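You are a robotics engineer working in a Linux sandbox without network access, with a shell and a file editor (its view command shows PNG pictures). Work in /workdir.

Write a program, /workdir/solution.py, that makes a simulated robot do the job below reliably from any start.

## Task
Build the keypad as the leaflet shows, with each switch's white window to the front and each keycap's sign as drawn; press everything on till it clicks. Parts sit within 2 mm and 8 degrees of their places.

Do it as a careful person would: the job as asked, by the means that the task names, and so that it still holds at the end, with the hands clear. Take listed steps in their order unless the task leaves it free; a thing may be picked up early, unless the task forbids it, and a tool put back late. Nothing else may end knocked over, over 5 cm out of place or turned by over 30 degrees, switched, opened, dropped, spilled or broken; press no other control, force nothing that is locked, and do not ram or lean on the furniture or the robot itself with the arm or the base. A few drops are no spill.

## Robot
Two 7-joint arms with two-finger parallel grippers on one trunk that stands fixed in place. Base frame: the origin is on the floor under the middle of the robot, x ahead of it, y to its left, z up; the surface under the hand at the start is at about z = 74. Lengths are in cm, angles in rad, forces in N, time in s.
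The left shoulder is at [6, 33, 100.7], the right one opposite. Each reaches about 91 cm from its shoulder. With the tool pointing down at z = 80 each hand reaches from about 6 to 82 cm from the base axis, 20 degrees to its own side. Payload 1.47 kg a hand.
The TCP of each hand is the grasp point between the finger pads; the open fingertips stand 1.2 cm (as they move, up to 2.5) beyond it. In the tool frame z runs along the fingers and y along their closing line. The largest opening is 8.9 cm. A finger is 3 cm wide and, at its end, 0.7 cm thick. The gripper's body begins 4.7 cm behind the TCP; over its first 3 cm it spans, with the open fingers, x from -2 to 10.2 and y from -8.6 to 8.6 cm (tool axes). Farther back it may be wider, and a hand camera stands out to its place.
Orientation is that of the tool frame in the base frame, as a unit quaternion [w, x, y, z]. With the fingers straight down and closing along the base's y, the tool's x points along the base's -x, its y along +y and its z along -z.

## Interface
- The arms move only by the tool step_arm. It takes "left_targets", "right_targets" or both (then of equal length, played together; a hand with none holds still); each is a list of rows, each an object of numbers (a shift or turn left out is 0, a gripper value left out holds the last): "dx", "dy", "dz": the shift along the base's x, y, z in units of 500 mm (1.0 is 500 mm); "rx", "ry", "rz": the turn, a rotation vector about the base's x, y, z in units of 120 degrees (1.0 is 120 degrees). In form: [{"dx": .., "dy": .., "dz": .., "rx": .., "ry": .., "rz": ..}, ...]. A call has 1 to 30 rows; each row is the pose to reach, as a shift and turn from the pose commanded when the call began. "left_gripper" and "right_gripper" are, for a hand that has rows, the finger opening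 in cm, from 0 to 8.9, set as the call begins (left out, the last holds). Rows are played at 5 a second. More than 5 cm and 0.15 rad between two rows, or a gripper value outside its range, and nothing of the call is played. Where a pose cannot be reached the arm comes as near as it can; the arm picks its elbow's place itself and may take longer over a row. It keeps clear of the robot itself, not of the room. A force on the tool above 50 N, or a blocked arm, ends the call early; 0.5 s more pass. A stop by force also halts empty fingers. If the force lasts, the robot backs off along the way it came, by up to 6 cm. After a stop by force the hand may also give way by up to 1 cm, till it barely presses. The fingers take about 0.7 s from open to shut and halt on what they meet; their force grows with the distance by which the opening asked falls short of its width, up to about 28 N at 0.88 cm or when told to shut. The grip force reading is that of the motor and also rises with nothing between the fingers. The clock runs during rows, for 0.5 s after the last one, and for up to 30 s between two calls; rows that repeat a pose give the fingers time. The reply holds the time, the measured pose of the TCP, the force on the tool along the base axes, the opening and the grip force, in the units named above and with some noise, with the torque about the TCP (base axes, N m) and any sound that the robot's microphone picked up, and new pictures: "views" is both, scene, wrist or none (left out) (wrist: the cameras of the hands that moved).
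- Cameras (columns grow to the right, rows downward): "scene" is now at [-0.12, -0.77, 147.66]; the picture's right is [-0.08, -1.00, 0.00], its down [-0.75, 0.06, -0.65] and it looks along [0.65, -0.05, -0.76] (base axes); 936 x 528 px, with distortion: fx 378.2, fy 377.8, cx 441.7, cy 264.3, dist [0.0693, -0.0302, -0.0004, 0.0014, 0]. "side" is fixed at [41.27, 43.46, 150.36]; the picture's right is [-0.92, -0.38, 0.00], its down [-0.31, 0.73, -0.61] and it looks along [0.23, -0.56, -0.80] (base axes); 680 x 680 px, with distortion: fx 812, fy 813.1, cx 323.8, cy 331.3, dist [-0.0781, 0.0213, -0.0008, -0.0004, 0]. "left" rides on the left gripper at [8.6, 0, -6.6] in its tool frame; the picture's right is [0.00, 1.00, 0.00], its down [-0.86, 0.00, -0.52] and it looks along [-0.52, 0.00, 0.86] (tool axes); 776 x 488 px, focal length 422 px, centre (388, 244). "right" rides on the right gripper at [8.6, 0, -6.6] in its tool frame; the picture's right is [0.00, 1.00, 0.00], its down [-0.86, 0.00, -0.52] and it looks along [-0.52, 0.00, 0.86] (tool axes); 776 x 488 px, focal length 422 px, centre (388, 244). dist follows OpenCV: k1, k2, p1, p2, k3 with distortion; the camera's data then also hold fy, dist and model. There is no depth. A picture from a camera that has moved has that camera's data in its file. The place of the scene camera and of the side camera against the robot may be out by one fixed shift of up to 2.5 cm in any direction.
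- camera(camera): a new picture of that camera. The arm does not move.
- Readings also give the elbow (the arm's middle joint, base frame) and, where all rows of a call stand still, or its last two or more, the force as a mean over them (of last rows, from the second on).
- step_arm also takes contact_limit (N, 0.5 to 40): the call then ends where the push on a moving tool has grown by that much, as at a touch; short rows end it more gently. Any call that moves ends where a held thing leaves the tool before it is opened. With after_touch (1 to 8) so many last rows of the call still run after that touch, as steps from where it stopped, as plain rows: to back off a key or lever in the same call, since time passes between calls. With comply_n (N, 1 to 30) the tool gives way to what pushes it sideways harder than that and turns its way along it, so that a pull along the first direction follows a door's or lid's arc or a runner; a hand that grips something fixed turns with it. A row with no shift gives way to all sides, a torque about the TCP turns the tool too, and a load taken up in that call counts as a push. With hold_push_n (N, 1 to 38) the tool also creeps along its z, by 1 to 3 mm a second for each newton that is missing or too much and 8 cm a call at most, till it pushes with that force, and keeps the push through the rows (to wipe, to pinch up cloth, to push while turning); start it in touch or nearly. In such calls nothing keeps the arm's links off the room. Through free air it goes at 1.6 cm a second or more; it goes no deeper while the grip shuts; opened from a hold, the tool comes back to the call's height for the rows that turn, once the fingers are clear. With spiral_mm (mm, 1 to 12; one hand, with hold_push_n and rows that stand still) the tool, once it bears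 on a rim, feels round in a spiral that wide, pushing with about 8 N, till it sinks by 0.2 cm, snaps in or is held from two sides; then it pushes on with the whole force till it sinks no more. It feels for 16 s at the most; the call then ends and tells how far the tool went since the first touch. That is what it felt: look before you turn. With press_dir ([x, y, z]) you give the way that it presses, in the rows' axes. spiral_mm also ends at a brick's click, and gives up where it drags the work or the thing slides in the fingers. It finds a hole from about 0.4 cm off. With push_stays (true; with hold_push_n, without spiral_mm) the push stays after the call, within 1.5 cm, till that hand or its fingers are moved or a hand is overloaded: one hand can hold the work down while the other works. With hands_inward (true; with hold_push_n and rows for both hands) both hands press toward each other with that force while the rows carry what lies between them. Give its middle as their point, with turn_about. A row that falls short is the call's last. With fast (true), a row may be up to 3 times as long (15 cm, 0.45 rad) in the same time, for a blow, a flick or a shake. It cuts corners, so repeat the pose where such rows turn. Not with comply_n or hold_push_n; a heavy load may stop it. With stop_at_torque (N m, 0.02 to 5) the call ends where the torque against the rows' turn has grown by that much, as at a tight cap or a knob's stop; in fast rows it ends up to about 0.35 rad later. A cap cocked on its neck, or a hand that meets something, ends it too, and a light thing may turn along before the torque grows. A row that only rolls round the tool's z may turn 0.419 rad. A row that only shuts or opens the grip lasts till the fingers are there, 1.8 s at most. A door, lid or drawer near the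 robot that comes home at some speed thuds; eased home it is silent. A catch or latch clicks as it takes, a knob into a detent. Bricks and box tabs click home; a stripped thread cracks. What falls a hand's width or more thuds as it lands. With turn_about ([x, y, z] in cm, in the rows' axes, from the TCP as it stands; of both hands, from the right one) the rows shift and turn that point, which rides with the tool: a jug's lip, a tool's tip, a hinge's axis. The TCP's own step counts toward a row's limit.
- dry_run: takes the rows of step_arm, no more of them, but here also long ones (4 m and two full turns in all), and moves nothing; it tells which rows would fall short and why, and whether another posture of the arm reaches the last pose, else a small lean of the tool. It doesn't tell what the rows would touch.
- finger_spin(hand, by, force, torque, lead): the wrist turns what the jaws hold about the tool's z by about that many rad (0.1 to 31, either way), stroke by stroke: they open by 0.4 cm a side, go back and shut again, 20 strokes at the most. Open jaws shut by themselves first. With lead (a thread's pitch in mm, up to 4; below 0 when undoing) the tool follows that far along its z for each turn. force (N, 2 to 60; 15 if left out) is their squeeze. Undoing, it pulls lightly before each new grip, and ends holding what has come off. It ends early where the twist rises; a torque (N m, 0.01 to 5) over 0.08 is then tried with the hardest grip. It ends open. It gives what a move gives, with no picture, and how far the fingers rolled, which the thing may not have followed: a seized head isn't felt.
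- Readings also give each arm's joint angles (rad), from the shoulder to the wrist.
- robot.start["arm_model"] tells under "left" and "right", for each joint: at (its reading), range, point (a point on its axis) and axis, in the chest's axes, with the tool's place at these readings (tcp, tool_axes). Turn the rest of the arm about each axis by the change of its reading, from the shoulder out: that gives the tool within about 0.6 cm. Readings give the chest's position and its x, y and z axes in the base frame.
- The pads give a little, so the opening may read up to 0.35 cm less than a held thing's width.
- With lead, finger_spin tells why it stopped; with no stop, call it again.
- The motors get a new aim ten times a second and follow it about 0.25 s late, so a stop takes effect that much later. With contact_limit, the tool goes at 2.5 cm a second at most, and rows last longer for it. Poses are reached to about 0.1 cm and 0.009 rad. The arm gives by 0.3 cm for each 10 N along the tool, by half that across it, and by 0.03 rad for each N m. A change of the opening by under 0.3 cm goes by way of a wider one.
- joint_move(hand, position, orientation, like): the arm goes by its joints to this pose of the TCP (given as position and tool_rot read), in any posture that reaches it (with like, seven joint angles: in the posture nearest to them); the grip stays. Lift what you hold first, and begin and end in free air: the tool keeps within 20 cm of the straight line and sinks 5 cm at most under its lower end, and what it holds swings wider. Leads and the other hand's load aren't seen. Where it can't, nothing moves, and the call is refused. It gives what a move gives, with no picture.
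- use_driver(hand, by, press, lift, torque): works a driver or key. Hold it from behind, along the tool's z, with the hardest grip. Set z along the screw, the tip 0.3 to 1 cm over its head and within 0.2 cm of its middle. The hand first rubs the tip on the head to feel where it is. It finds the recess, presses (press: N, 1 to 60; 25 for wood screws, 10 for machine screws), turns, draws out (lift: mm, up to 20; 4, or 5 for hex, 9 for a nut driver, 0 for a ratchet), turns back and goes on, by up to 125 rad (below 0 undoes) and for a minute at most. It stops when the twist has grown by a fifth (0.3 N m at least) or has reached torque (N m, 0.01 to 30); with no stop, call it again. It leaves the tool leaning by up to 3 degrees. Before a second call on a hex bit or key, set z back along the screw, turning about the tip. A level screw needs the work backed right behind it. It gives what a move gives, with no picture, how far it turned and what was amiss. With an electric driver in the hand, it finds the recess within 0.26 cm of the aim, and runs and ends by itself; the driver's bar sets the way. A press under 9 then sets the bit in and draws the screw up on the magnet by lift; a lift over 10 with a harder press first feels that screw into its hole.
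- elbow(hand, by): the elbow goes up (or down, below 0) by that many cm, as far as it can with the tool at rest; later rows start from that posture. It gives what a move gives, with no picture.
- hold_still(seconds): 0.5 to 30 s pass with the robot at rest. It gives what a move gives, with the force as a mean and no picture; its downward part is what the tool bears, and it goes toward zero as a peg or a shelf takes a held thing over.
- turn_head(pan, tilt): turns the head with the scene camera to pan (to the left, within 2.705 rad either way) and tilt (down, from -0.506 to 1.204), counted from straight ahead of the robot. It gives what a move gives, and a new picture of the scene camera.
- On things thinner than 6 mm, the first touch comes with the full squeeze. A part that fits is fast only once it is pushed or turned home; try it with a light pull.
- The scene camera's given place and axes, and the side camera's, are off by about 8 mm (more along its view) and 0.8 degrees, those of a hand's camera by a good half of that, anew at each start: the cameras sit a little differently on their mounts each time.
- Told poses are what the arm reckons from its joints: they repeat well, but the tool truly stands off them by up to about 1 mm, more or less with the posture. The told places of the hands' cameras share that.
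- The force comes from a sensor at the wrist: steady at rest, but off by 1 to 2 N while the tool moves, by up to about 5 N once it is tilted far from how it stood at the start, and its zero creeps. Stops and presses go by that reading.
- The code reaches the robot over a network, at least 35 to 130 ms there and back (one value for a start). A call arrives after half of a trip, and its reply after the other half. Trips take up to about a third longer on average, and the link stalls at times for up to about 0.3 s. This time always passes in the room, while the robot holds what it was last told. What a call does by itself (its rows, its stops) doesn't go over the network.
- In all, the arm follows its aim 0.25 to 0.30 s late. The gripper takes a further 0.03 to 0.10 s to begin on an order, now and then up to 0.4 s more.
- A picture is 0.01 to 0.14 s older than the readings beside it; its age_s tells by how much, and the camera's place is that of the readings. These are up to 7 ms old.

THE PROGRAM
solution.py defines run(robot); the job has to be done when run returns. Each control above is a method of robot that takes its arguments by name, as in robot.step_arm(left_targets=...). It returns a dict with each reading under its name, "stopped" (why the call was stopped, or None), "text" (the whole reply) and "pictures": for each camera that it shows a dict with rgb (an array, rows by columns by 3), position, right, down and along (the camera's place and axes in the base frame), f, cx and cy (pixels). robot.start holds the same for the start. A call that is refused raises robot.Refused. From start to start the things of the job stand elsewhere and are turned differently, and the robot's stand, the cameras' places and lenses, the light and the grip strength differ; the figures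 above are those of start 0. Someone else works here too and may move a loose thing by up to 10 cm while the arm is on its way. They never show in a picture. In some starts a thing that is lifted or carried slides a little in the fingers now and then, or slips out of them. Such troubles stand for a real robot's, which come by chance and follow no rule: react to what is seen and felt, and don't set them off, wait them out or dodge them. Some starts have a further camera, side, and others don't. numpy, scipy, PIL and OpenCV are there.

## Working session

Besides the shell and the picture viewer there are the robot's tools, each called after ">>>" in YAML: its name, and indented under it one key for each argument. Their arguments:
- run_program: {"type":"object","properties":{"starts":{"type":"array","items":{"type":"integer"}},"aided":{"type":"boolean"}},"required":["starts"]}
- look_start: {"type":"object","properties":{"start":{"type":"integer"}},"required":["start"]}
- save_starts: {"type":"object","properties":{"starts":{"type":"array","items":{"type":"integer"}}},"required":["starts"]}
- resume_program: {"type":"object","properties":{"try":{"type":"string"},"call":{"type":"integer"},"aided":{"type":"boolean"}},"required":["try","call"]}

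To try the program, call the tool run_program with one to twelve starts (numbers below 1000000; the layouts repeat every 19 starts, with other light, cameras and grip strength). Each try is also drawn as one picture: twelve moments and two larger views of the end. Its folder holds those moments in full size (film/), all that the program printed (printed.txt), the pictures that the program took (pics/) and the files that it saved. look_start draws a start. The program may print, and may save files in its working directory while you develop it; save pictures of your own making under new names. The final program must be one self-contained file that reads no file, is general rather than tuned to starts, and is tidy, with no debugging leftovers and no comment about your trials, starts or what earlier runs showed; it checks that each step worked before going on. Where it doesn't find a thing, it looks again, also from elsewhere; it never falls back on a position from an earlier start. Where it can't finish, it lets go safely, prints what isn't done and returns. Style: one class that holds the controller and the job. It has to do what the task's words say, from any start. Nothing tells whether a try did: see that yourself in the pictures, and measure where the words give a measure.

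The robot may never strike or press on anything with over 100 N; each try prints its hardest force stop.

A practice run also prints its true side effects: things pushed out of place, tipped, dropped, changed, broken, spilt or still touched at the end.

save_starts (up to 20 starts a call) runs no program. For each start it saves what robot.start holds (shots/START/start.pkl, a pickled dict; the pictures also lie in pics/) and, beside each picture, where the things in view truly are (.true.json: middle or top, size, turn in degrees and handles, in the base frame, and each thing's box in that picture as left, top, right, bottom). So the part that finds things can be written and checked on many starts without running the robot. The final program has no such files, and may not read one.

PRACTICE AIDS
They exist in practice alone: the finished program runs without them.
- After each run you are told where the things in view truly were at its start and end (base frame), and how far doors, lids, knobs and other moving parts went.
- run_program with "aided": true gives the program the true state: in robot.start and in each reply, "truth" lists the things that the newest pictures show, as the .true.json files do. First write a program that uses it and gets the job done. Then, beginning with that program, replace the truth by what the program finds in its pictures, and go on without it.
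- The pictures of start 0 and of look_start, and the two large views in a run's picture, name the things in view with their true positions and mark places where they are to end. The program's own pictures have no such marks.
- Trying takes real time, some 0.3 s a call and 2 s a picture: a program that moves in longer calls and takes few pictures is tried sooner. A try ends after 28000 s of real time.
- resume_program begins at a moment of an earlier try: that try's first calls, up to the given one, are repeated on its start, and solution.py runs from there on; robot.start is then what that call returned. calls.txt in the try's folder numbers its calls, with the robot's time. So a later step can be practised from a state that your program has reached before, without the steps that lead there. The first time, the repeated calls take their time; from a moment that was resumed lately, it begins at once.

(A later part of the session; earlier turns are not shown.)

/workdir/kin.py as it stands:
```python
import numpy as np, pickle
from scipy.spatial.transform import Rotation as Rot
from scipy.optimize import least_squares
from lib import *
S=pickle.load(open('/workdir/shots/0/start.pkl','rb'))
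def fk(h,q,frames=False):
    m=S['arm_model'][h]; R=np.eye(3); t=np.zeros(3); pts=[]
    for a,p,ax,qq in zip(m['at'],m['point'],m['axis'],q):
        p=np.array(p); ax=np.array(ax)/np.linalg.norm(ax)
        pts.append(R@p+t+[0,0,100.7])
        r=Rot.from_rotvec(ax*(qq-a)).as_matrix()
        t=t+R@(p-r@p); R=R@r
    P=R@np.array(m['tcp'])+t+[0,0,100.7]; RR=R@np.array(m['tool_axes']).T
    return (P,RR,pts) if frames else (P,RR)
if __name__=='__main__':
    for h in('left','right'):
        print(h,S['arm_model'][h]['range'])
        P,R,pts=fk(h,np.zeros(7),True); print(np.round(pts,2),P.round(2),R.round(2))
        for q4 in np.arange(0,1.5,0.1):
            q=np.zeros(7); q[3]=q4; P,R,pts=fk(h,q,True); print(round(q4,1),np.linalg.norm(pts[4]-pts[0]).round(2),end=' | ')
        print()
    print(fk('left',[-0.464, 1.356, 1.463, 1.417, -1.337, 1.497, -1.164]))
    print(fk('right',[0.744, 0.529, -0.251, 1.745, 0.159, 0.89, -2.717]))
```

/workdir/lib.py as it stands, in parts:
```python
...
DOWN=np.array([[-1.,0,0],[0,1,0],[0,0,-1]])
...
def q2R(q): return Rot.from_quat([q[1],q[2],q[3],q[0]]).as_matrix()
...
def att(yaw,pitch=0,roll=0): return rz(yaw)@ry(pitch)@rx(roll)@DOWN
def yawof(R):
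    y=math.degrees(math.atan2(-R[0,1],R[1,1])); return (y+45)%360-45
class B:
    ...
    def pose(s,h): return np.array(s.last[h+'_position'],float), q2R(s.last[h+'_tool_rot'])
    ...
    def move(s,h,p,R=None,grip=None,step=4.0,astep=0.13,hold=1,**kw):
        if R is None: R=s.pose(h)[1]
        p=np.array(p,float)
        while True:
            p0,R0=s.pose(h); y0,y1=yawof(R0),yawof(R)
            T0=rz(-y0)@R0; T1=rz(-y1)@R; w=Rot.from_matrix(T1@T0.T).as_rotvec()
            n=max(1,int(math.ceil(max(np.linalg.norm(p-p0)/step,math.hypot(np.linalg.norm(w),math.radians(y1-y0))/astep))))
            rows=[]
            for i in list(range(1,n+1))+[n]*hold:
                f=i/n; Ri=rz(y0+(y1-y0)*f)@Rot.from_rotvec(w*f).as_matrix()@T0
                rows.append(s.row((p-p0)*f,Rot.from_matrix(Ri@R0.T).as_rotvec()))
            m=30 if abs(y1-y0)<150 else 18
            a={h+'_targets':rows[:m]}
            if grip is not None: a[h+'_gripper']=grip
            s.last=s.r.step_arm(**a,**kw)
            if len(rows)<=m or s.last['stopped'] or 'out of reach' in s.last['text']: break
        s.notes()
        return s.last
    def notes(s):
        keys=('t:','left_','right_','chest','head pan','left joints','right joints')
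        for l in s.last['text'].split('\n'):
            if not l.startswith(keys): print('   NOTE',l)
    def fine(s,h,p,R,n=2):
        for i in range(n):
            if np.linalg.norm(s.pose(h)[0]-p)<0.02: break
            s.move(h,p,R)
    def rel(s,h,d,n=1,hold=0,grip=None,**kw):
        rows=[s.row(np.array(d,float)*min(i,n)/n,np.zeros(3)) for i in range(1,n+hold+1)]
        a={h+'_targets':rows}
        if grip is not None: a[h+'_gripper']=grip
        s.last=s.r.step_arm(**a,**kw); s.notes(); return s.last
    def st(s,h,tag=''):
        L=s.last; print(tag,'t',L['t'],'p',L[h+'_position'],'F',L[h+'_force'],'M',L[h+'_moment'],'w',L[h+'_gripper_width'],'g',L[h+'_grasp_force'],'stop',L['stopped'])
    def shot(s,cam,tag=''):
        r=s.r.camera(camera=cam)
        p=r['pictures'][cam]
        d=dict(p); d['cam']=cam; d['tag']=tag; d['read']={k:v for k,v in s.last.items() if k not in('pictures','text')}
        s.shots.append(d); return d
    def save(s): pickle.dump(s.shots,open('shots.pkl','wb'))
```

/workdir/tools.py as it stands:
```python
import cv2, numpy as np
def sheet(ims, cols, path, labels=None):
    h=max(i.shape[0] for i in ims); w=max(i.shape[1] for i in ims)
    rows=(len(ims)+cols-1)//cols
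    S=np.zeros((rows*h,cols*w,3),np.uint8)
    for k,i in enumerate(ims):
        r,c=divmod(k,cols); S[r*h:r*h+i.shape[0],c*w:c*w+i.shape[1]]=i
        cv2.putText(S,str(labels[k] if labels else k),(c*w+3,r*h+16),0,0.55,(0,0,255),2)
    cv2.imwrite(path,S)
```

View /workdir/v/a.png

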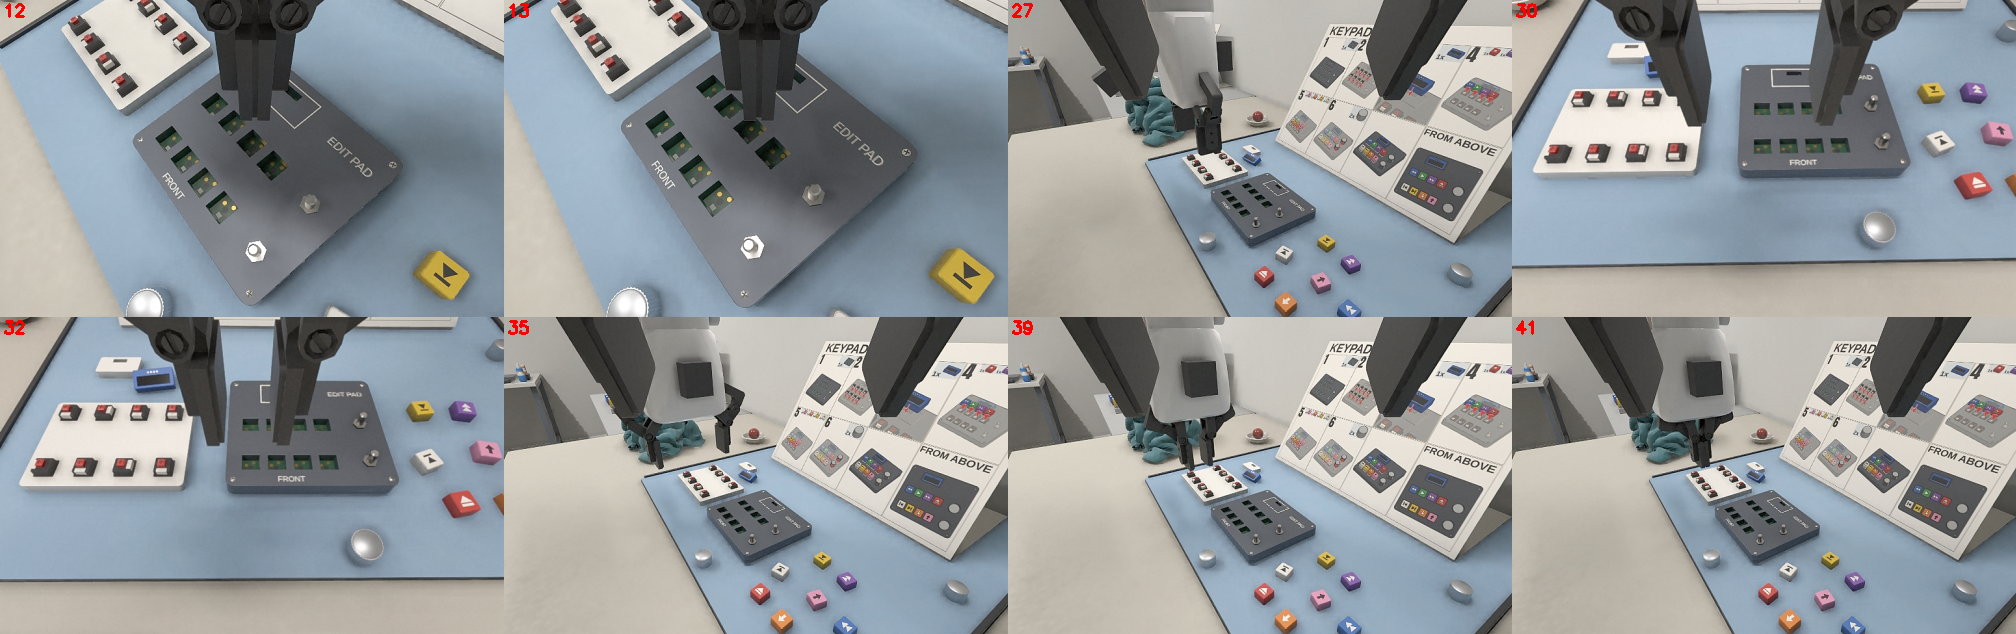

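```bash
cd /workdir
cat > ba0.py <<'E'
import numpy as np, pickle, cv2
from scipy.optimize import least_squares
from lib import *
from tools import sheet
S=[s for s in pickle.load(open('runs/004_start17/shots.pkl','rb')) if s['tag']=='body']
C0=np.array([[0,-0.8564,-0.5163],[1,0,0],[0,-0.5163,0.8564]]); c0=np.array([8.6,0,-6.6])
for s in S:
    h=s['cam']; p=np.array(s['read'][h+'_position']); R=q2R(s['read'][h+'_tool_rot'])
    s['C']=np.stack([s['right'],s['down'],s['along']],1)
    print(h,(R.T@(s['position']-p)).round(2),(R.T@s['along']).round(4),(R.T@s['right']).round(4))
S=[s for i,s in enumerate(S) if i<6 or i>=12]
names='L W hy0 pitch hx0 hx1 hs rx0 rx1 ry0 ry1 rw sx0 sx1 sy0 sy1 scx scy'.split()
g0=np.array([6.0,6.75,4.75,2.1,0.2,-3.8,0.72,2.9,5.25,-0.55,3.85,0.05,4.4,4.9,0.95,2.35,5.4,6.15])
def model(g):
    L,W,hy0,pitch,hx0,hx1,hs,rx0,rx1,ry0,ry1,rw,sx0,sx1,sy0,sy1,scx,scy=g
    P=[];N=[];K=[]
    def rect(x0,x1,y0,y1,pol,m,n,kind):
        for t in np.linspace(0,1,n):
            x=x0+m+(x1-x0-2*m)*t; y=y0+m+(y1-y0-2*m)*t
            for p,nn in(((x0,y),(-1,0)),((x1,y),(1,0)),((x,y0),(0,-1)),((x,y1),(0,1))):
                P.append(p+(0,)); N.append((nn[0]*pol,nn[1]*pol,0)); K.append(kind)
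    rect(-L,L,-W,W,1,1.0,20,0)
    for x in(hx0,hx1):
        for k in range(4):
            y=hy0-k*pitch; rect(x-hs,x+hs,y-hs,y+hs,1,0.2,4,1)
    rect(rx0,rx1,ry0,ry1,1,0.3,10,2)
    rect(sx0,sx1,sy0,sy1,1,0.15,3,1)
    return np.array(P),np.array(N,float),np.array(K)
def cam(s,x):
    k=0 if s['cam']=='left' else 1
    d=x[6*k:6*k+6]; C=s['C']@Rot.from_rotvec(d[3:]).as_matrix(); return s['position']+s['C']@d[:3],C
def proj(s,x,P):
    o,C=cam(s,x); Rb=Rot.from_rotvec([0,0,x[15]]).as_matrix(); q=(P@Rb.T+x[12:15]-o)@C
    return q[:,:2]/q[:,2:]*s['f']*(1+x[16])+[s['cx']-0.5,s['cy']-0.5]
x=np.r_[np.zeros(12),59.4,-3.1,76.7,0,0,g0]
for s in S: s['g']=cv2.GaussianBlur(np.log(s['rgb'].astype('f4').mean(2)+15),(0,0),0.7)
def measure(s,x,r):
    P,N,K=model(x[17:]); u=proj(s,x,P); T=np.cross(N,[0,0,1]); t=proj(s,x,P+0.01*T)-u; t/=np.linalg.norm(t,axis=1)[:,None]
    n=np.c_[-t[:,1],t[:,0]]; n*=np.sign(((proj(s,x,P+0.01*N)-u)*n).sum(1))[:,None]
    d=np.arange(-r,r+.01,0.25); pr=0
    for k in(-1.5,0,1.5):
        q=(u+k*t)[:,None]+n[:,None]*d[None,:,None]; pr=pr+cv2.remap(s['g'],q[...,0].astype('f4'),q[...,1].astype('f4'),cv2.INTER_CUBIC)/3
    gr=np.gradient(pr,axis=1)*4
    sc=np.where((K==2)[:,None],(pr-np.median(pr,axis=1)[:,None])*0.2,gr)
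    j=sc.argmax(1); ok=(sc.max(1)>0.04)&(j>0)&(j<len(d)-1)&(u[:,0]>10)&(u[:,0]<766)&(u[:,1]>10)&(u[:,1]<478)
    o,C=cam(s,x); ok&=~((K==0)&(((o-x[12:15]-P)*N).sum(1)>-0.5))
    return u+n*d[j][:,None],n,ok
for it,r in enumerate([22,14,10,8,6,4,4,3,3]):
    M=[measure(s,x,r) for s in S]
    def res(z):
        P=model(z[17:])[0]
        out=[((proj(s,z,P)-m)*n).sum(1)[ok] for s,(m,n,ok) in zip(S,M)]
        return np.concatenate(out+[z[[0,1,2,6,7,8]]/0.5,z[[3,4,5,9,10,11]]/0.01,[z[16]/1e-4],(z[17:]-g0)*(300 if it<4 else 0.1)])
    o=least_squares(res,x,loss='cauchy',f_scale=max(0.6,r/5),x_scale='jac',max_nfev=15); x=o.x
    print(r,np.median(np.abs(o.fun)).round(2),len(o.fun))
np.set_printoptions(suppress=True,precision=3,linewidth=200)
print(x[:6],x[6:12],x[12:17]); print(dict(zip(names,x[17:].round(3).tolist())))
P=model(x[17:])[0]
for s,(m,n,ok) in zip(S,M):
    e=((proj(s,x,P)-m)*n).sum(1)[ok]; w=np.abs(e)<2.5
    print(s['cam'],ok.sum(),np.linalg.lstsq(n[ok][w],e[w],rcond=None)[0],np.median(abs(e)).round(2))
pickle.dump((S,x),open('ba0.pkl','wb'))
E
python3 ba0.py
```

```text
right [ 8.73 -0.   -6.72] [-0.5164 -0.0022  0.8563] [-0.0014  1.      0.0018]
right [ 8.75 -0.03 -6.71] [-0.5157 -0.0026  0.8569] [-0.0022  1.      0.0016]
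right [ 8.7  -0.01 -6.73] [-0.5156 -0.0036  0.8568] [-0.0018  1.      0.0032]
right [ 8.71 -0.01 -6.75] [-0.5183 -0.0026  0.8553] [-0.0012  1.      0.0022]
right [ 8.7   0.08 -6.72] [-0.5155 -0.0011  0.8569] [-1.0e-04  1.0e+00  1.3e-03]
right [ 8.67 -0.02 -6.73] [-5.134e-01 -5.000e-04  8.581e-01] [-6.000e-04  9.999e-01  2.000e-04]
right [ 8.7   0.07 -6.71] [-0.5149 -0.0013  0.8573] [-2.1e-03  1.0e+00  2.0e-04]
right [ 8.7   0.07 -6.71] [-0.5149 -0.0013  0.8573] [-1.9e-03  1.0e+00  3.0e-04]
right [ 8.7   0.07 -6.71] [-0.5149 -0.0013  0.8573] [-1.9e-03  1.0e+00  3.0e-04]
right [ 8.7   0.07 -6.71] [-0.5149 -0.0013  0.8573] [-1.9e-03  1.0e+00  3.0e-04]
right [ 8.7   0.07 -6.71] [-0.5149 -0.0013  0.8573] [-1.9e-03  1.0e+00  3.0e-04]
right [ 8.7   0.07 -6.71] [-0.5149 -0.0013  0.8573] [-1.9e-03  1.0e+00  3.0e-04]
left [ 8.63  0.   -6.65] [-0.5175 -0.0018  0.8557] [-1.e-04  1.e+00  2.e-03]
left [ 8.64 -0.   -6.65] [-0.5167 -0.0023  0.8562] [-0.0012  1.      0.002 ]
left [ 8.63 -0.01 -6.66] [-0.5161 -0.0032  0.8565] [-0.0013  1.      0.003 ]
left [ 8.62 -0.04 -6.63] [-0.5163 -0.0026  0.8564] [8.0e-04 1.0e+00 3.5e-03]
left [ 8.64 -0.04 -6.67] [-5.156e-01 -2.000e-04  8.569e-01] [-1.3e-03  1.0e+00 -5.0e-04]
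left [ 8.67  0.   -6.69] [-5.144e-01 -3.000e-04  8.575e-01] [-1.1e-03  1.0e+00 -2.0e-04]
left [ 8.67 -0.02 -6.66] [-0.5148  0.0011  0.8572] [-2.0e-04  1.0e+00 -1.4e-03]
left [ 8.71 -0.01 -6.64] [-0.5166  0.0028  0.8562] [ 0.      1.     -0.0032]
left [ 8.67  0.04 -6.64] [-0.5182  0.0014  0.8554] [-0.001   1.     -0.0023]
left [ 8.64  0.03 -6.67] [-5.185e-01  4.000e-04  8.551e-01] [-6.e-04  1.e+00 -8.e-04]
left [ 8.63  0.07 -6.64] [-0.5181 -0.003   0.8553] [-0.002   1.      0.0023]
left [ 8.64  0.02 -6.65] [-0.5192 -0.0027  0.8546] [-0.0011  1.      0.0023]
22 0.45 4124
14 0.36 4381
10 0.31 4391
8 0.28 4387
6 0.29 4383
4 0.27 4360
4 0.26 4364
3 0.26 4329
3 0.26 4326
[-0.143  0.187 -0.083 -0.005 -0.003  0.006] [-0.002 -0.049  0.05  -0.004  0.003  0.   ] [59.71  -3.016 76.458  0.001 -0.   ]
{'L': 5.999, 'W': 6.793, 'hy0': 4.801, 'pitch': 2.098, 'hx0': 0.204, 'hx1': -3.796, 'hs': 0.718, 'rx0': 2.944, 'rx1': 5.274, 'ry0': -0.51, 'ry1': 3.823, 'rw': 0.05, 'sx0': 4.435, 'sx1': 4.969, 'sy0': 0.936, 'sy1': 2.374, 'scx': 5.4, 'scy': 6.15}
right 239 [-0.151 -0.127] 0.24
right 257 [0.125 0.986] 0.72
right 237 [0.091 0.139] 0.24
right 240 [ 0.103 -0.407] 0.24
right 215 [-2.12  -0.381] 1.26
right 239 [ 0.873 -0.73 ] 0.51
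left 238 [-0.013  0.345] 0.26
left 256 [-0.247  0.042] 0.25
left 234 [ 0.129 -0.118] 0.25
left 239 [0.564 0.293] 0.5
left 237 [ 0.446 -0.499] 0.49
left 224 [ 0.202 -0.021] 0.25
left 246 [-0.308 -0.308] 0.27
left 224 [-0.31   0.216] 0.26
left 242 [-0.16  -0.107] 0.26
left 238 [0.302 0.004] 0.25
left 239 [-0.134  0.223] 0.24
left 251 [-0.201 -0.074] 0.25
```

```bash
cd /workdir; sed -e "s/^    print(h,(R.T.*/    s['C']=R@C0; s['position']=p+R@np.array([8.66,0,-6.68])/" ba0.py | sed -e "s/ba0.pkl/ba1.pkl/" > ba1.py; python3 ba1.py | tail -21; python3 - <<'E'
import pickle,numpy as np
from kin import *
np.set_printoptions(suppress=True,precision=4,linewidth=200)
C0=np.array([[0,-0.8564,-0.5163],[1,0,0],[0,-0.5163,0.8564]])
S_=[s for s in pickle.load(open('runs/004_start17/shots.pkl','rb')) if s['tag']=='body']
for s in S_[:6]+S_[12:]:
    h=s['cam']; p=np.array(s['read'][h+'_position']); R=q2R(s['read'][h+'_tool_rot'])
    P,RR=fk(h,s['read'][h+'_joint angles']); C=np.stack([s['right'],s['down'],s['along']],1)
    print(h,(p-P).round(2),Rot.from_matrix(R@RR.T).as_rotvec(),Rot.from_matrix(C@C0.T@RR.T).as_rotvec(),Rot.from_matrix(C@C0.T@R.T).as_rotvec(),s['age_s'])
E
```

```text
3 0.26 4336
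[-0.104  0.17  -0.06  -0.005 -0.005  0.008] [ 0.089 -0.087 -0.046 -0.003 -0.002  0.003] [59.71  -2.953 76.404 -0.001 -0.   ]
{'L': 6.015, 'W': 6.817, 'hy0': 4.811, 'pitch': 2.105, 'hx0': 0.204, 'hx1': -3.808, 'hs': 0.72, 'rx0': 2.95, 'rx1': 5.29, 'ry0': -0.518, 'ry1': 3.83, 'rw': 0.05, 'sx0': 4.448, 'sx1': 5.231, 'sy0': 0.932, 'sy1': 2.375, 'scx': 5.4, 'scy': 6.15}
right 233 [ 0.193 -0.614] 0.26
right 259 [-0.25   0.052] 0.26
right 239 [-0.041  0.088] 0.22
right 240 [0.082 0.542] 0.27
right 238 [-0.735 -0.149] 0.5
right 238 [ 0.934 -0.61 ] 0.75
left 238 [0.605 0.686] 0.74
left 254 [0.157 0.095] 0.25
left 234 [-0.143 -0.086] 0.25
left 238 [-0.29  -0.257] 0.27
left 238 [0.171 0.167] 0.25
left 224 [ 0.107 -0.235] 0.25
left 244 [-0.32  -0.047] 0.25
left 223 [ 0.04  -0.241] 0.25
left 239 [0.124 0.018] 0.25
left 236 [-0.031  0.207] 0.25
left 236 [ 0.192 -0.41 ] 0.25
left 254 [-0.956  0.004] 0.75
right [ 0.02  0.   -0.01] [-0.0005 -0.0001  0.0011] [-0.0023 -0.0002 -0.0003] [-0.0018 -0.0001 -0.0014] 0.117
right [ 0.01 -0.01 -0.  ] [ 0.0004 -0.001   0.0007] [-0.002  -0.0002 -0.0008] [-0.0023  0.0008 -0.0015] 0.105
right [-0.05  0.    0.01] [ 0.0004 -0.0004  0.0014] [-0.0031  0.0004  0.0002] [-0.0035  0.0008 -0.0012] 0.11
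right [ 0.02 -0.03 -0.02] [-0.0004  0.0028 -0.001 ] [-0.0022  0.0005 -0.0027] [-0.0019 -0.0023 -0.0017] 0.122
right [-0.06 -0.02 -0.05] [-0.0008  0.0018  0.0001] [-0.0023  0.0015  0.0004] [-0.0015 -0.0002  0.0003] 0.099
right [ 0.04 -0.06  0.  ] [-0.0002 -0.0014 -0.0026] [-0.0031  0.0006 -0.0027] [-0.0029  0.0019 -0.    ] 0.12
left [0.06 0.   0.02] [-0.0013 -0.0006 -0.0004] [-0.0034 -0.002  -0.0005] [-0.002  -0.0014 -0.0001] 0.1
left [ 0.01  0.01 -0.02] [ 0.0008  0.0001 -0.0007] [-0.0014 -0.0003 -0.0013] [-0.0022 -0.0004 -0.0006] 0.098
left [-0.01  0.03 -0.08] [ 0.0017  0.001  -0.0003] [-0.0014  0.0012 -0.001 ] [-0.0032  0.0002 -0.0007] 0.127
left [ 0.03  0.08 -0.04] [0.0022 0.0002 0.0011] [-0.0013  0.0002  0.0009] [-0.0035  0.0001 -0.0002] 0.125
left [-0.01  0.03 -0.01] [ 0.     -0.0008 -0.0005] [-0.0004  0.0002 -0.0016] [-0.0005  0.0009 -0.0011] 0.105
left [0.08 0.08 0.04] [ 0.0008 -0.0001  0.0021] [-0.0014  0.0001  0.001 ] [-0.0022  0.0002 -0.0011] 0.104
left [ 0.02  0.09 -0.  ] [ 0.0013 -0.0004  0.0001] [-0.0004  0.0009 -0.0006] [-0.0017  0.0013 -0.0007] 0.116
left [-0.03 -0.07  0.02] [-0.0008 -0.0002 -0.0019] [-0.0027  0.0022 -0.0023] [-0.002   0.0025 -0.0005] 0.129
left [-0.   -0.01  0.  ] [-0.0001 -0.0007 -0.0003] [-0.002   0.0015 -0.0018] [-0.0019  0.0022 -0.0015] 0.118
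left [ 0.01  0.05 -0.02] [ 0.0003  0.0007 -0.0009] [-0.0021  0.002  -0.0015] [-0.0024  0.0012 -0.0006] 0.117
left [-0.01  0.03 -0.03] [-0.0004 -0.0016  0.0017] [-0.0025  0.0007 -0.0003] [-0.0021  0.0024 -0.0019] 0.117
left [0.02 0.   0.03] [ 0.0004 -0.0018 -0.0017] [-0.003   0.0009 -0.002 ] [-0.0034  0.0026 -0.0003] 0.125
```

```bash
cd /workdir
python3 - <<'E'
s=open('/workdir/lib.py').read()
s=s.replace("""def yawof(R):
    y=math.degrees(math.atan2(-R[0,1],R[1,1])); return (y+45)%360-45""","""def yawof(R,h='left'):
    y=math.degrees(math.atan2(-R[0,1],R[1,1])); return (y+45)%360-45 if h=='left' else (y+325)%360-325
import builtins
LOG=[]
def print(*a):
    with open('log.txt','a') as f: builtins.print(*a,file=f)""")
s=s.replace("y0,y1=yawof(R0),yawof(R)","y0,y1=yawof(R0,h),yawof(R,h)")
s=s.replace("'stop',L['stopped'])","'stop' if L['stopped'] else '')")
s=s.replace("print('   NOTE',l)","print('   NOTE',l.replace('; the commanded pose now lies on the row\\'s line, as far along as the tool got',''))")
open('/workdir/lib.py','w').write(s)
E
cat > solution.py <<'E'
import sys,os
sys.path.insert(0,'/workdir')
from lib import *
from lib import print
def view(b,h,c,dist,R,tag):
    al=R@np.array([-0.516,0,0.856]); p=np.array(c)-al*dist-R@np.array([8.6,0,-6.6])
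    b.move(h,p,R,hold=2); b.shot(h,tag)
def run(robot):
    b=B(robot); h='left'
    b.move('right',[36,-30,105],DOWN)
    c=np.array([55.7,15.3,0])
    for y,p in[(0,0),(0,-30),(90,-30),(180,0),(180,-30),(90,0)]:
        b.move(h,c+[0,0,81],att(y,p),grip=3.5,hold=2); b.shot(h,'sw')
    R=att(90)
    b.move(h,c+[0,0,79.5],R,grip=2.6,hold=2); b.fine(h,c+[0,0,79.5],R); b.shot(h,'sw')
    b.move(h,c+[0,0,78.35],R,step=0.3,contact_limit=4); b.st(h,'down')
    b.rel(h,[0,0,0],1,5,grip=0); b.st(h,'grip'); b.shot(h,'grip')
    b.rel(h,[0,0,3],6,1); b.st(h,'lift'); b.shot(h,'held')
    # present
    P=np.array([56,-5,92.])
    b.move(h,P,att(180))
    view(b,'right',P+[-6,-8,0],18,att(0,-55),'pre'); view(b,'right',P+[0,0,-2.6],16,att(0,-55),'side')
    b.move(h,P,att(150));b.shot('right','side')
    b.move(h,P+[0,3,0],att(180)); b.move(h,P+[3,3,0],att(90)); b.shot('right','side')
    b.move('right',[38,-20,100],att(0,-40)); b.move('right',[36,-30,105],DOWN)
    T=np.array([55.9,1.8,0])
    b.move(h,T+[0,0,80.6],R,hold=2)
    for i in range(6):
        b.st(h,'fine'); b.move(h,T+[0,0,80.6],R)
    b.shot(h,'hover')
    for i in range(14):
        b.rel(h,[0,0,-0.15],1,1); b.st(h,'step')
        if b.last[h+'_force'][2]>30: break
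    b.shot(h,'in')
    b.rel(h,[0,0,0],1,4,grip=2.4); b.st(h,'open'); b.rel(h,[0,0,2],2,1); b.shot(h,'after')
    # fine motion test
    for k in range(12):
        b.rel(h,[0.03,0,0],1,1); b.st(h,'tiny')
    for k in range(3):
        b.rel(h,[0,0,0],1,1); b.st(h,'rest')
    b.save()
E
```

```text
(no output)
```

>>> run_program:
  starts: [17]

```text
start 17: the program ran to its end; ended at 90 s after 75 calls; force stops 0; side effects: none; picture: runs/005_start17/film.png
truly, at the start (base frame, cm): key switch middle [61.7, 18.5, 75.8], turned -90.0 degrees; key switch middle [61.7, 15.3, 75.8], turned 0.0 degrees; key switch middle [61.7, 12.1, 75.8], turned -90.0 degrees; key switch middle [61.7, 8.9, 75.8], turned -90.0 degrees; key switch middle [55.7, 18.5, 75.8], turned -180.0 degrees; key switch middle [55.7, 15.3, 75.8], turned -90.0 degrees; key switch middle [55.7, 12.1, 75.8], turned 0.0 degrees; key switch middle [55.7, 8.9, 75.8], turned -90.0 degrees; blue screen middle [66.9, 11.8, 75.3], turned -81.0 degrees; blue keycap middle [57.7, -23.2, 75.2], turned -86.0 degrees; green keycap middle [52.7, -23.2, 75.2], turned -98.0 degrees; purple keycap middle [62.7, -19.0, 75.2], turned -10.0 degrees; red keycap middle [52.7, -14.8, 75.2], turned -80.0 degrees; white keycap middle [56.7, -13.4, 75.2], turned -160.0 degrees; yellow keycap middle [62.7, -14.8, 75.2], turned -174.0 degrees; orange keycap middle [52.7, -19.0, 75.2], turned -83.0 degrees
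truly, at the end (base frame, cm): key switch middle [61.7, 18.5, 75.8], turned -90.0 degrees; key switch middle [61.7, 15.3, 75.8], turned 0.0 degrees; key switch middle [61.7, 12.1, 75.8], turned -90.0 degrees; key switch middle [61.7, 8.9, 75.8], turned -90.0 degrees; key switch middle [55.7, 18.5, 75.8], turned -180.0 degrees; key switch middle [55.9, 1.8, 76.5], turned -90.0 degrees; key switch middle [55.7, 12.1, 75.8], turned 0.0 degrees; key switch middle [55.7, 8.9, 75.8], turned -90.0 degrees; blue screen middle [66.9, 11.8, 75.3], turned -81.0 degrees; blue keycap middle [57.7, -23.2, 75.2], turned -86.0 degrees; green keycap middle [52.7, -23.2, 75.2], turned -98.0 degrees; purple keycap middle [62.7, -19.0, 75.2], turned -10.0 degrees; red keycap middle [52.7, -14.8, 75.2], turned -80.0 degrees; white keycap middle [56.7, -13.4, 75.2], turned -160.0 degrees; yellow keycap middle [62.7, -14.8, 75.2], turned -174.0 degrees; orange keycap middle [52.7, -19.0, 75.2], turned -83.0 degrees
```

```bash
cd /workdir; cat >> tools.py <<'E'
import pickle,glob
def lastrun(): return sorted(glob.glob('/workdir/runs/*_start*'))[-1]
def shots(r=None): return pickle.load(open((r or lastrun())+'/shots.pkl','rb'))
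def up(s,gam=0.7): return (255*(cv2.rotate(s['rgb'][:,:,::-1].copy(),cv2.ROTATE_180)/255.)**gam).astype('u1')
def crop(im,cx,cy,r,k=3): 
    return cv2.resize(cv2.getRectSubPix(im,(2*r,2*r),(cx,cy)),None,fx=k,fy=k,interpolation=cv2.INTER_CUBIC)
def pj(s,P):
    d=np.array(P)-s['position']; w=d@s['along']; return 776-(d@s['right']/w*s['f']+s['cx']),488-(d@s['down']/w*s['f']+s['cy'])
E
cat $(ls -d runs/*|tail -1)/log.txt; python3 -c "
from tools import *
S=shots(); ims=[]
for s in S:
    if s['tag']=='pre': continue
    if s['tag']=='sw': c=pj(s,[55.7,15.3,76.2])
    elif s['tag']=='side': c=pj(s,np.array(s['read']['left_position'])-[0,0,2.5])
    else: c=(388,160)
    ims.append(crop(up(s),*c,60,3))
sheet(ims,5,'v/a.png')
"
```

```text
down t 25.1 p [55.77, 15.27, 78.36] F [0.0, 0.1, -0.1] M [-0.02, 0.01, 0.01] w 2.55 g 0.1 
grip t 27.3 p [55.75, 15.27, 78.35] F [-0.4, 0.1, -0.1] M [-0.01, 0.02, 0.01] w 1.4 g 28.0 
lift t 29.4 p [55.73, 15.23, 81.33] F [0.0, -0.1, -0.2] M [0.01, 0.01, 0.0] w 1.4 g 28.0 
fine t 50.2 p [55.87, 1.81, 80.63] F [0.1, 0.1, -0.3] M [-0.02, 0.02, 0.0] w 1.4 g 28.1 
fine t 51.2 p [55.9, 1.8, 80.53] F [0.1, 0.2, -0.2] M [-0.03, 0.02, 0.0] w 1.4 g 28.0 
fine t 52.2 p [55.93, 1.78, 80.64] F [-0.2, 0.0, -0.2] M [0.0, -0.02, 0.01] w 1.4 g 27.4 
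fine t 53.2 p [55.92, 1.79, 80.63] F [0.1, 0.1, 0.0] M [-0.02, 0.02, 0.0] w 1.4 g 27.8 
fine t 54.2 p [55.89, 1.79, 80.55] F [0.1, -0.1, -0.1] M [0.01, 0.02, 0.01] w 1.4 g 28.0 
fine t 55.3 p [55.89, 1.85, 80.59] F [0.0, 0.1, -0.2] M [-0.01, 0.0, 0.01] w 1.4 g 27.6 
step t 57.4 p [55.86, 1.73, 80.48] F [-0.1, 0.1, -0.2] M [-0.02, -0.01, 0.01] w 1.4 g 27.9 
step t 58.5 p [55.89, 1.73, 80.27] F [0.0, 0.1, -0.2] M [-0.02, -0.01, 0.01] w 1.4 g 28.0 
step t 59.5 p [55.89, 1.72, 80.18] F [0.1, 0.0, -0.1] M [0.0, 0.02, 0.01] w 1.4 g 28.0 
step t 60.5 p [55.88, 1.74, 80.07] F [0.2, 0.0, 0.0] M [-0.01, 0.03, 0.01] w 1.4 g 28.0 
step t 61.5 p [55.9, 1.75, 79.87] F [0.0, 0.2, 0.1] M [-0.04, 0.0, 0.01] w 1.4 g 28.3 
step t 62.6 p [55.91, 1.74, 79.76] F [0.0, 0.0, 0.0] M [-0.01, -0.01, 0.0] w 1.4 g 28.1 
step t 63.6 p [55.9, 1.73, 79.55] F [0.1, 0.1, -0.2] M [-0.02, 0.01, 0.01] w 1.4 g 27.9 
step t 64.6 p [55.87, 1.74, 79.45] F [0.0, 0.1, 0.0] M [-0.02, 0.01, 0.0] w 1.4 g 28.2 
step t 65.6 p [55.9, 1.73, 79.22] F [0.0, 0.1, -0.2] M [-0.01, 0.0, 0.01] w 1.4 g 28.0 
step t 66.6 p [55.89, 1.71, 79.15] F [0.2, 0.2, 0.0] M [-0.03, 0.02, 0.01] w 1.4 g 27.5 
step t 67.7 p [55.93, 1.71, 79.1] F [-0.8, 0.7, 3.0] M [-0.03, 0.03, 0.0] w 1.4 g 28.7 
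   NOTE heard: snap
step t 68.7 p [55.89, 1.76, 79.01] F [-2.9, 1.6, 4.3] M [-0.01, 0.03, 0.01] w 1.4 g 27.2 
step t 69.7 p [55.89, 1.76, 79.0] F [-3.1, 1.6, 5.8] M [-0.03, 0.05, 0.01] w 1.4 g 28.3 
step t 70.7 p [55.9, 1.76, 79.0] F [-4.8, 2.1, 9.3] M [0.02, 0.09, 0.02] w 1.4 g 28.1 
open t 73.1 p [55.89, 1.76, 79.01] F [0.1, 0.1, 0.0] M [-0.03, 0.02, 0.0] w 2.39 g 0.1 
tiny t 75.4 p [55.89, 1.8, 80.51] F [0.0, -0.1, -0.2] M [0.01, 0.0, 0.0] w 2.39 g 0.0 
tiny t 76.4 p [56.0, 1.8, 80.49] F [0.1, 0.0, -0.1] M [0.0, 0.02, 0.0] w 2.39 g 0.2 
tiny t 77.5 p [56.0, 1.8, 80.5] F [-0.1, 0.1, -0.1] M [-0.02, -0.01, -0.01] w 2.39 g 0.1 
tiny t 78.5 p [56.0, 1.8, 80.5] F [-0.1, 0.1, 0.0] M [-0.03, 0.0, 0.0] w 2.39 g 0.1 
tiny t 79.5 p [56.07, 1.8, 80.49] F [0.0, 0.0, -0.1] M [-0.01, 0.02, 0.0] w 2.39 g 0.2 
tiny t 80.6 p [56.07, 1.81, 80.5] F [0.1, 0.0, 0.1] M [-0.01, 0.03, -0.01] w 2.39 g 0.0 
tiny t 81.6 p [56.07, 1.81, 80.5] F [0.1, 0.0, 0.1] M [0.0, 0.02, 0.0] w 2.39 g 0.0 
tiny t 82.6 p [56.12, 1.77, 80.51] F [0.2, 0.1, 0.1] M [-0.01, 0.04, 0.0] w 2.39 g 0.0 
tiny t 83.6 p [56.12, 1.77, 80.51] F [0.2, 0.0, 0.2] M [0.0, 0.04, 0.0] w 2.39 g 0.0 
tiny t 84.6 p [56.23, 1.76, 80.48] F [0.2, 0.1, 0.0] M [-0.02, 0.03, 0.0] w 2.39 g 0.0 
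tiny t 85.6 p [56.23, 1.76, 80.49] F [0.2, 0.1, 0.1] M [-0.02, 0.03, 0.0] w 2.39 g 0.2 
tiny t 86.6 p [56.23, 1.76, 80.49] F [0.3, 0.1, 0.0] M [-0.01, 0.06, 0.0] w 2.39 g 0.1 
rest t 87.6 p [56.23, 1.76, 80.49] F [0.3, 0.2, 0.0] M [-0.03, 0.05, -0.01] w 2.39 g 0.0 
rest t 88.7 p [56.23, 1.76, 80.49] F [0.1, 0.1, -0.1] M [-0.02, 0.02, 0.0] w 2.39 g 0.1 
rest t 89.7 p [56.23, 1.76, 80.49] F [0.1, 0.1, -0.1] M [-0.02, 0.02, -0.01] w 2.39 g 0.2 
```

View /workdir/v/a.png

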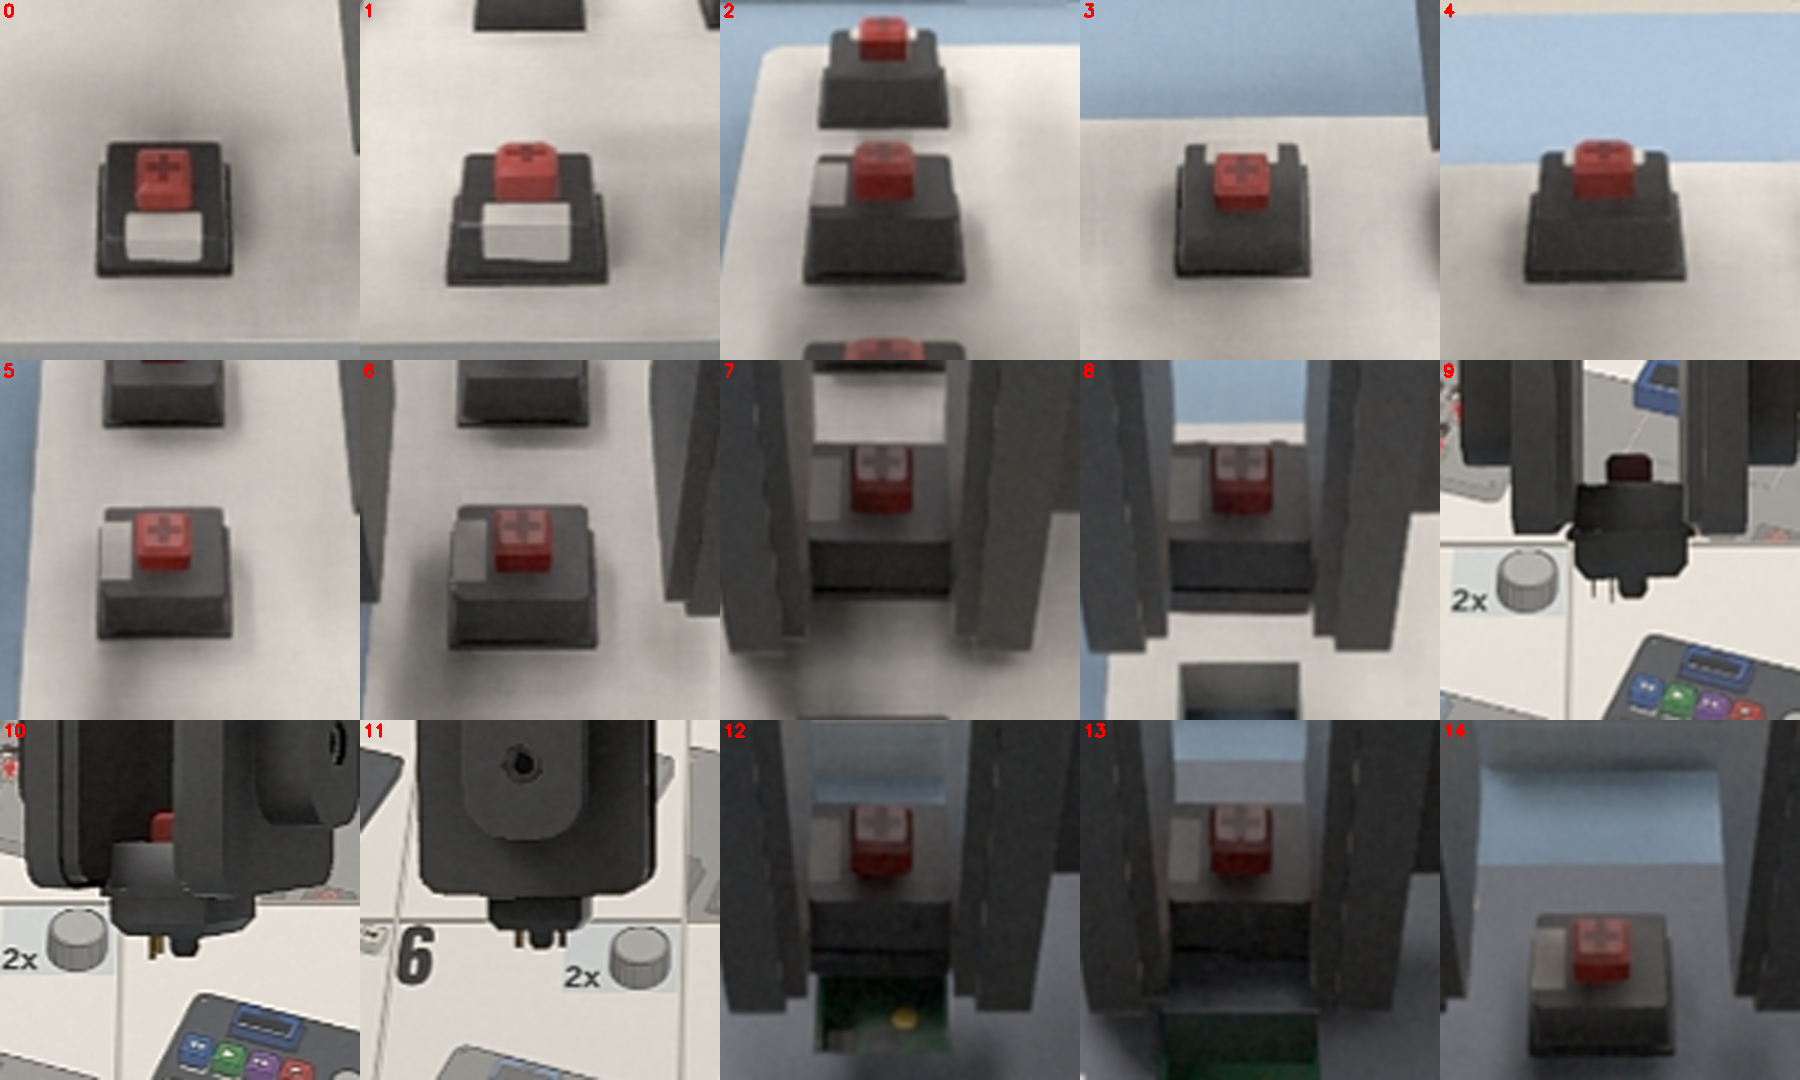

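```bash
cd /workdir
cat > dev.py <<'E'
from tools import *
from lib import *
from builtins import print
X=pickle.load(open('/workdir/ba0.pkl','rb'))[1]
def cal(s):
    k=0 if s['cam']=='left' else 1; d=X[6*k:6*k+6]
    C=np.stack([s['right'],s['down'],s['along']],1)@Rot.from_rotvec(d[3:]).as_matrix(); return s['position']+C@d[:3],C
def top(s,z,c,r,k,gam=0.7):
    o,C=cal(s)
    A,Bq=np.meshgrid(c[0]+r-np.arange(int(2*r*k))/k,c[1]+r-np.arange(int(2*r*k))/k,indexing='ij')
    q=(np.stack([A,Bq,np.full_like(A,z)],-1)-o)@C
    im=cv2.remap(s['rgb'][:,:,::-1].copy(),(q[...,0]/q[...,2]*s['f']+s['cx']-.5).astype('f4'),(q[...,1]/q[...,2]*s['f']+s['cy']-.5).astype('f4'),cv2.INTER_CUBIC)
    im=(255*(im/255.)**gam).astype('u1')
    for i in range(int(2*r*2)+1):
        p=int(i*k/2); cv2.line(im,(p,0),(p,8 if i%2 else 16),(0,255,255)); cv2.line(im,(0,p),(8 if i%2 else 16,p),(0,255,255))
    cv2.drawMarker(im,(int(r*k),int(r*k)),(0,0,255),0,10)
    return im
E
python3 -c "
from dev import *
S=shots('runs/003_start17'); T=shots('runs/004_start17')
ims=[top(S[i],76.2,(50.3,-5.8),2,70) for i in(5,7,8)]+[top(T[30],76.2,(50.3,-5.8),2,70)]+[top(S[4],76.2,(73,-26),4,35),top(S[1],76.2,(73,-26),4,35)]
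for z in(77.9,):
  ims+=[top(T[i],z,(55.9,-7.9),2,70) for i in(14,19,20,22,24,25)]
sheet(ims,6,'v/a.png')
"
```

```text
(no output)
```

View /workdir/v/a.png

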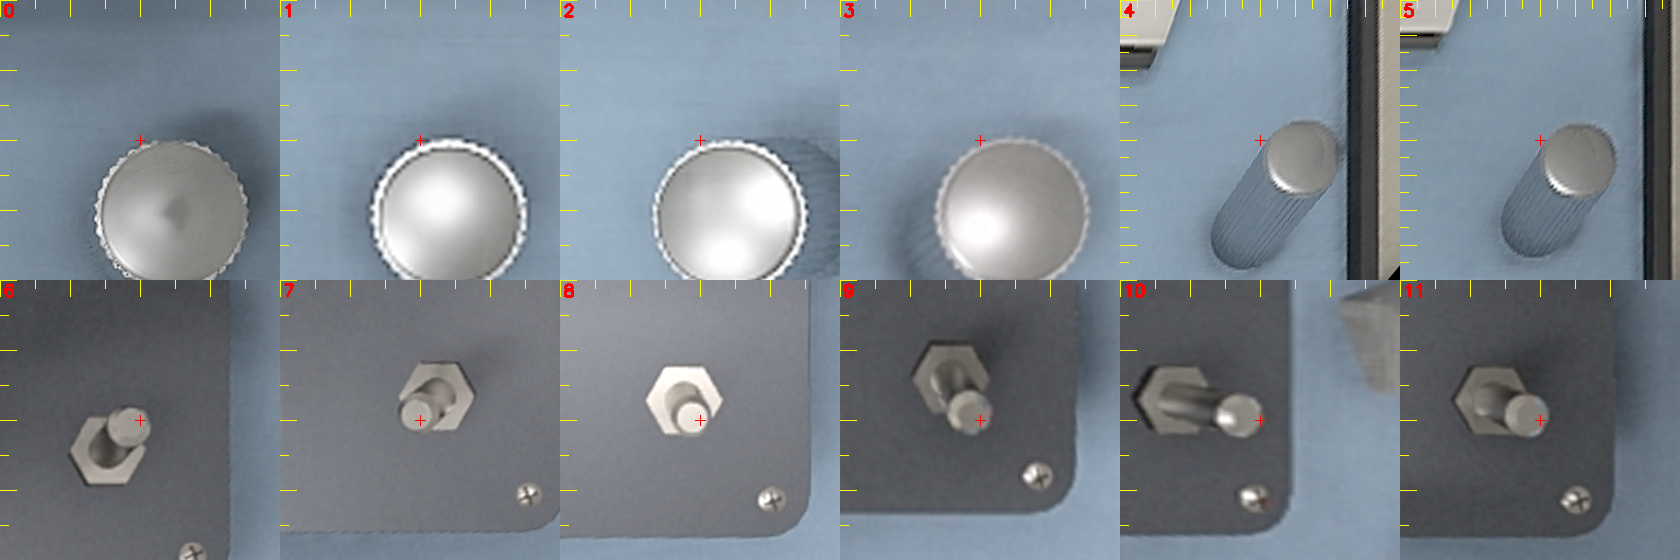

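```bash
cd /workdir; cat > solution.py <<'E'
import sys,os
sys.path.insert(0,'/workdir')
from lib import *
from lib import print
def pick(b,h,p,R,w,tag):
    p=np.array(p,float); up=-R[:,2]
    q=b.pose(h)[0]; b.move(h,[q[0],q[1],max(q[2],82.5)])
    b.move(h,np.r_[p[:2],82.5],R,grip=w); b.move(h,p+up*2.2,R,hold=2); b.shot(h,tag+'_pre')
    b.move(h,p,R,step=0.3,contact_limit=4)
    b.rel(h,[0,0,0],1,4,grip=0); b.st(h,tag+' grip')
    b.move(h,np.r_[p[:2],82.5],R,step=1)
def put(b,h,p,R,w,tag,hov=1.7,F=10,shots=False):
    p=np.array(p,float)
    b.move(h,np.r_[p[:2],82.5],R); b.move(h,p+[0,0,hov],R,step=1,hold=2); b.fine(h,p+[0,0,hov],R,1); b.st(h,tag+' hover')
    if shots: b.shot(h,tag+'_hov')
    b.rel(h,[0,0,-hov-0.6],int((hov+0.6)/0.1),contact_limit=3); b.st(h,'  touch')
    for i in range(10):
        b.rel(h,[0,0,-0.15],1,1); b.st(h,'  step')
        if 'heard' in b.last['text'] or b.last[h+'_force'][2]>F: break
    if 'heard' not in b.last['text']:
        b.rel(h,[0,0,0],1,3,hold_push_n=F+8,spiral_mm=4); b.st(h,'  spiral')
    else:
        b.rel(h,[0,0,-0.3],2,1); b.st(h,'  more')
    b.rel(h,[0,0,0],1,3,grip=w); b.st(h,'  open'); b.rel(h,[0,0,2],2,1)
    if shots: b.shot(h,tag+'_after')
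def run(robot):
    b=B(robot); h='left'
    b.move('right',[36,-30,105],DOWN)
    b.move(h,[50,14,90],DOWN)
    sw=[(61.7,18.5,-90),(61.7,15.3,0),(61.7,12.1,-90),(61.7,8.9,-90),(55.7,18.5,-180),(55.7,15.3,-90),(55.7,12.1,0),(55.7,8.9,-90)]
    off=[(0.12,0,0,0),(0.22,0,0,0),(0,0.15,0,0),(0,-0.27,0,0),(0,0,6,0),(0,0,0,5),(0.15,0.15,4,0),(-0.35,0,0,0)]
    for k,((x,y,a),o) in enumerate(zip(sw,off)):
        pick(b,h,[x,y,78.37],att(180+a),2.4,'sw%d'%k)
        print('OFFSET',o)
        T=np.array([59.9-4*(k//4)+o[0],1.8-2.1*(k%4)+o[1],79.05]); R=att(90+o[2],0,o[3])
        T+=np.array([0,0,-3])-R[:,2]*3
        put(b,h,T,R,2.3,'sw%d'%k,F=20)
    R=att(9,-26); c=np.array([66.9,11.8,75.3])
    b.move(h,[58,10,85],att(9))
    pick(b,h,c-R[:,2]*(0.15+2.3)-R[:,0]*0.3,R,5.2,'scr')
    put(b,h,[63.81+0.3,-1.35,76.45+0.3+2.3],att(0),5.0,'scr',F=20,shots=True)
    b.move(h,[55,5,90],DOWN); b.shot(h,'mid'); b.move(h,[36,30,105],DOWN)
    h='right'; b.move(h,[50,-18,90],DOWN)
    caps=[(57.7,-23.2,-86,0),(52.7,-23.2,-98,1),(62.7,-19,-10,2),(52.7,-14.8,-80,3)]
    off=[(0,0,0),(0.1,0,0),(0,0.15,0),(0,0,6)]
    for (x,y,a,k),o in zip(caps,off):
        pick(b,h,[x,y,77.45],att(a),2.8,'cap%d'%k)
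        print('OFFSET',o)
        put(b,h,[59.9-4*(k//4)+o[0],1.8-2.1*(k%4)+o[1],79.6],att(-90+o[2]),2.6,'cap%d'%k,F=20,shots=True)
    for (x,y),tx,o in(((49.2,-6.23),59.9,0),((72.45,-27.15),55.9,0.15)):
        pick(b,h,[x,y,77.55],att(0),3.4,'knob')
        put(b,h,[tx+o,-7.8,79.6],att(0),3.2,'knob',hov=2,F=20,shots=True)
    b.move(h,[57,-3,85],DOWN,grip=8.9); b.shot(h,'end')
    b.save()
E
```

```text
(no output)
```

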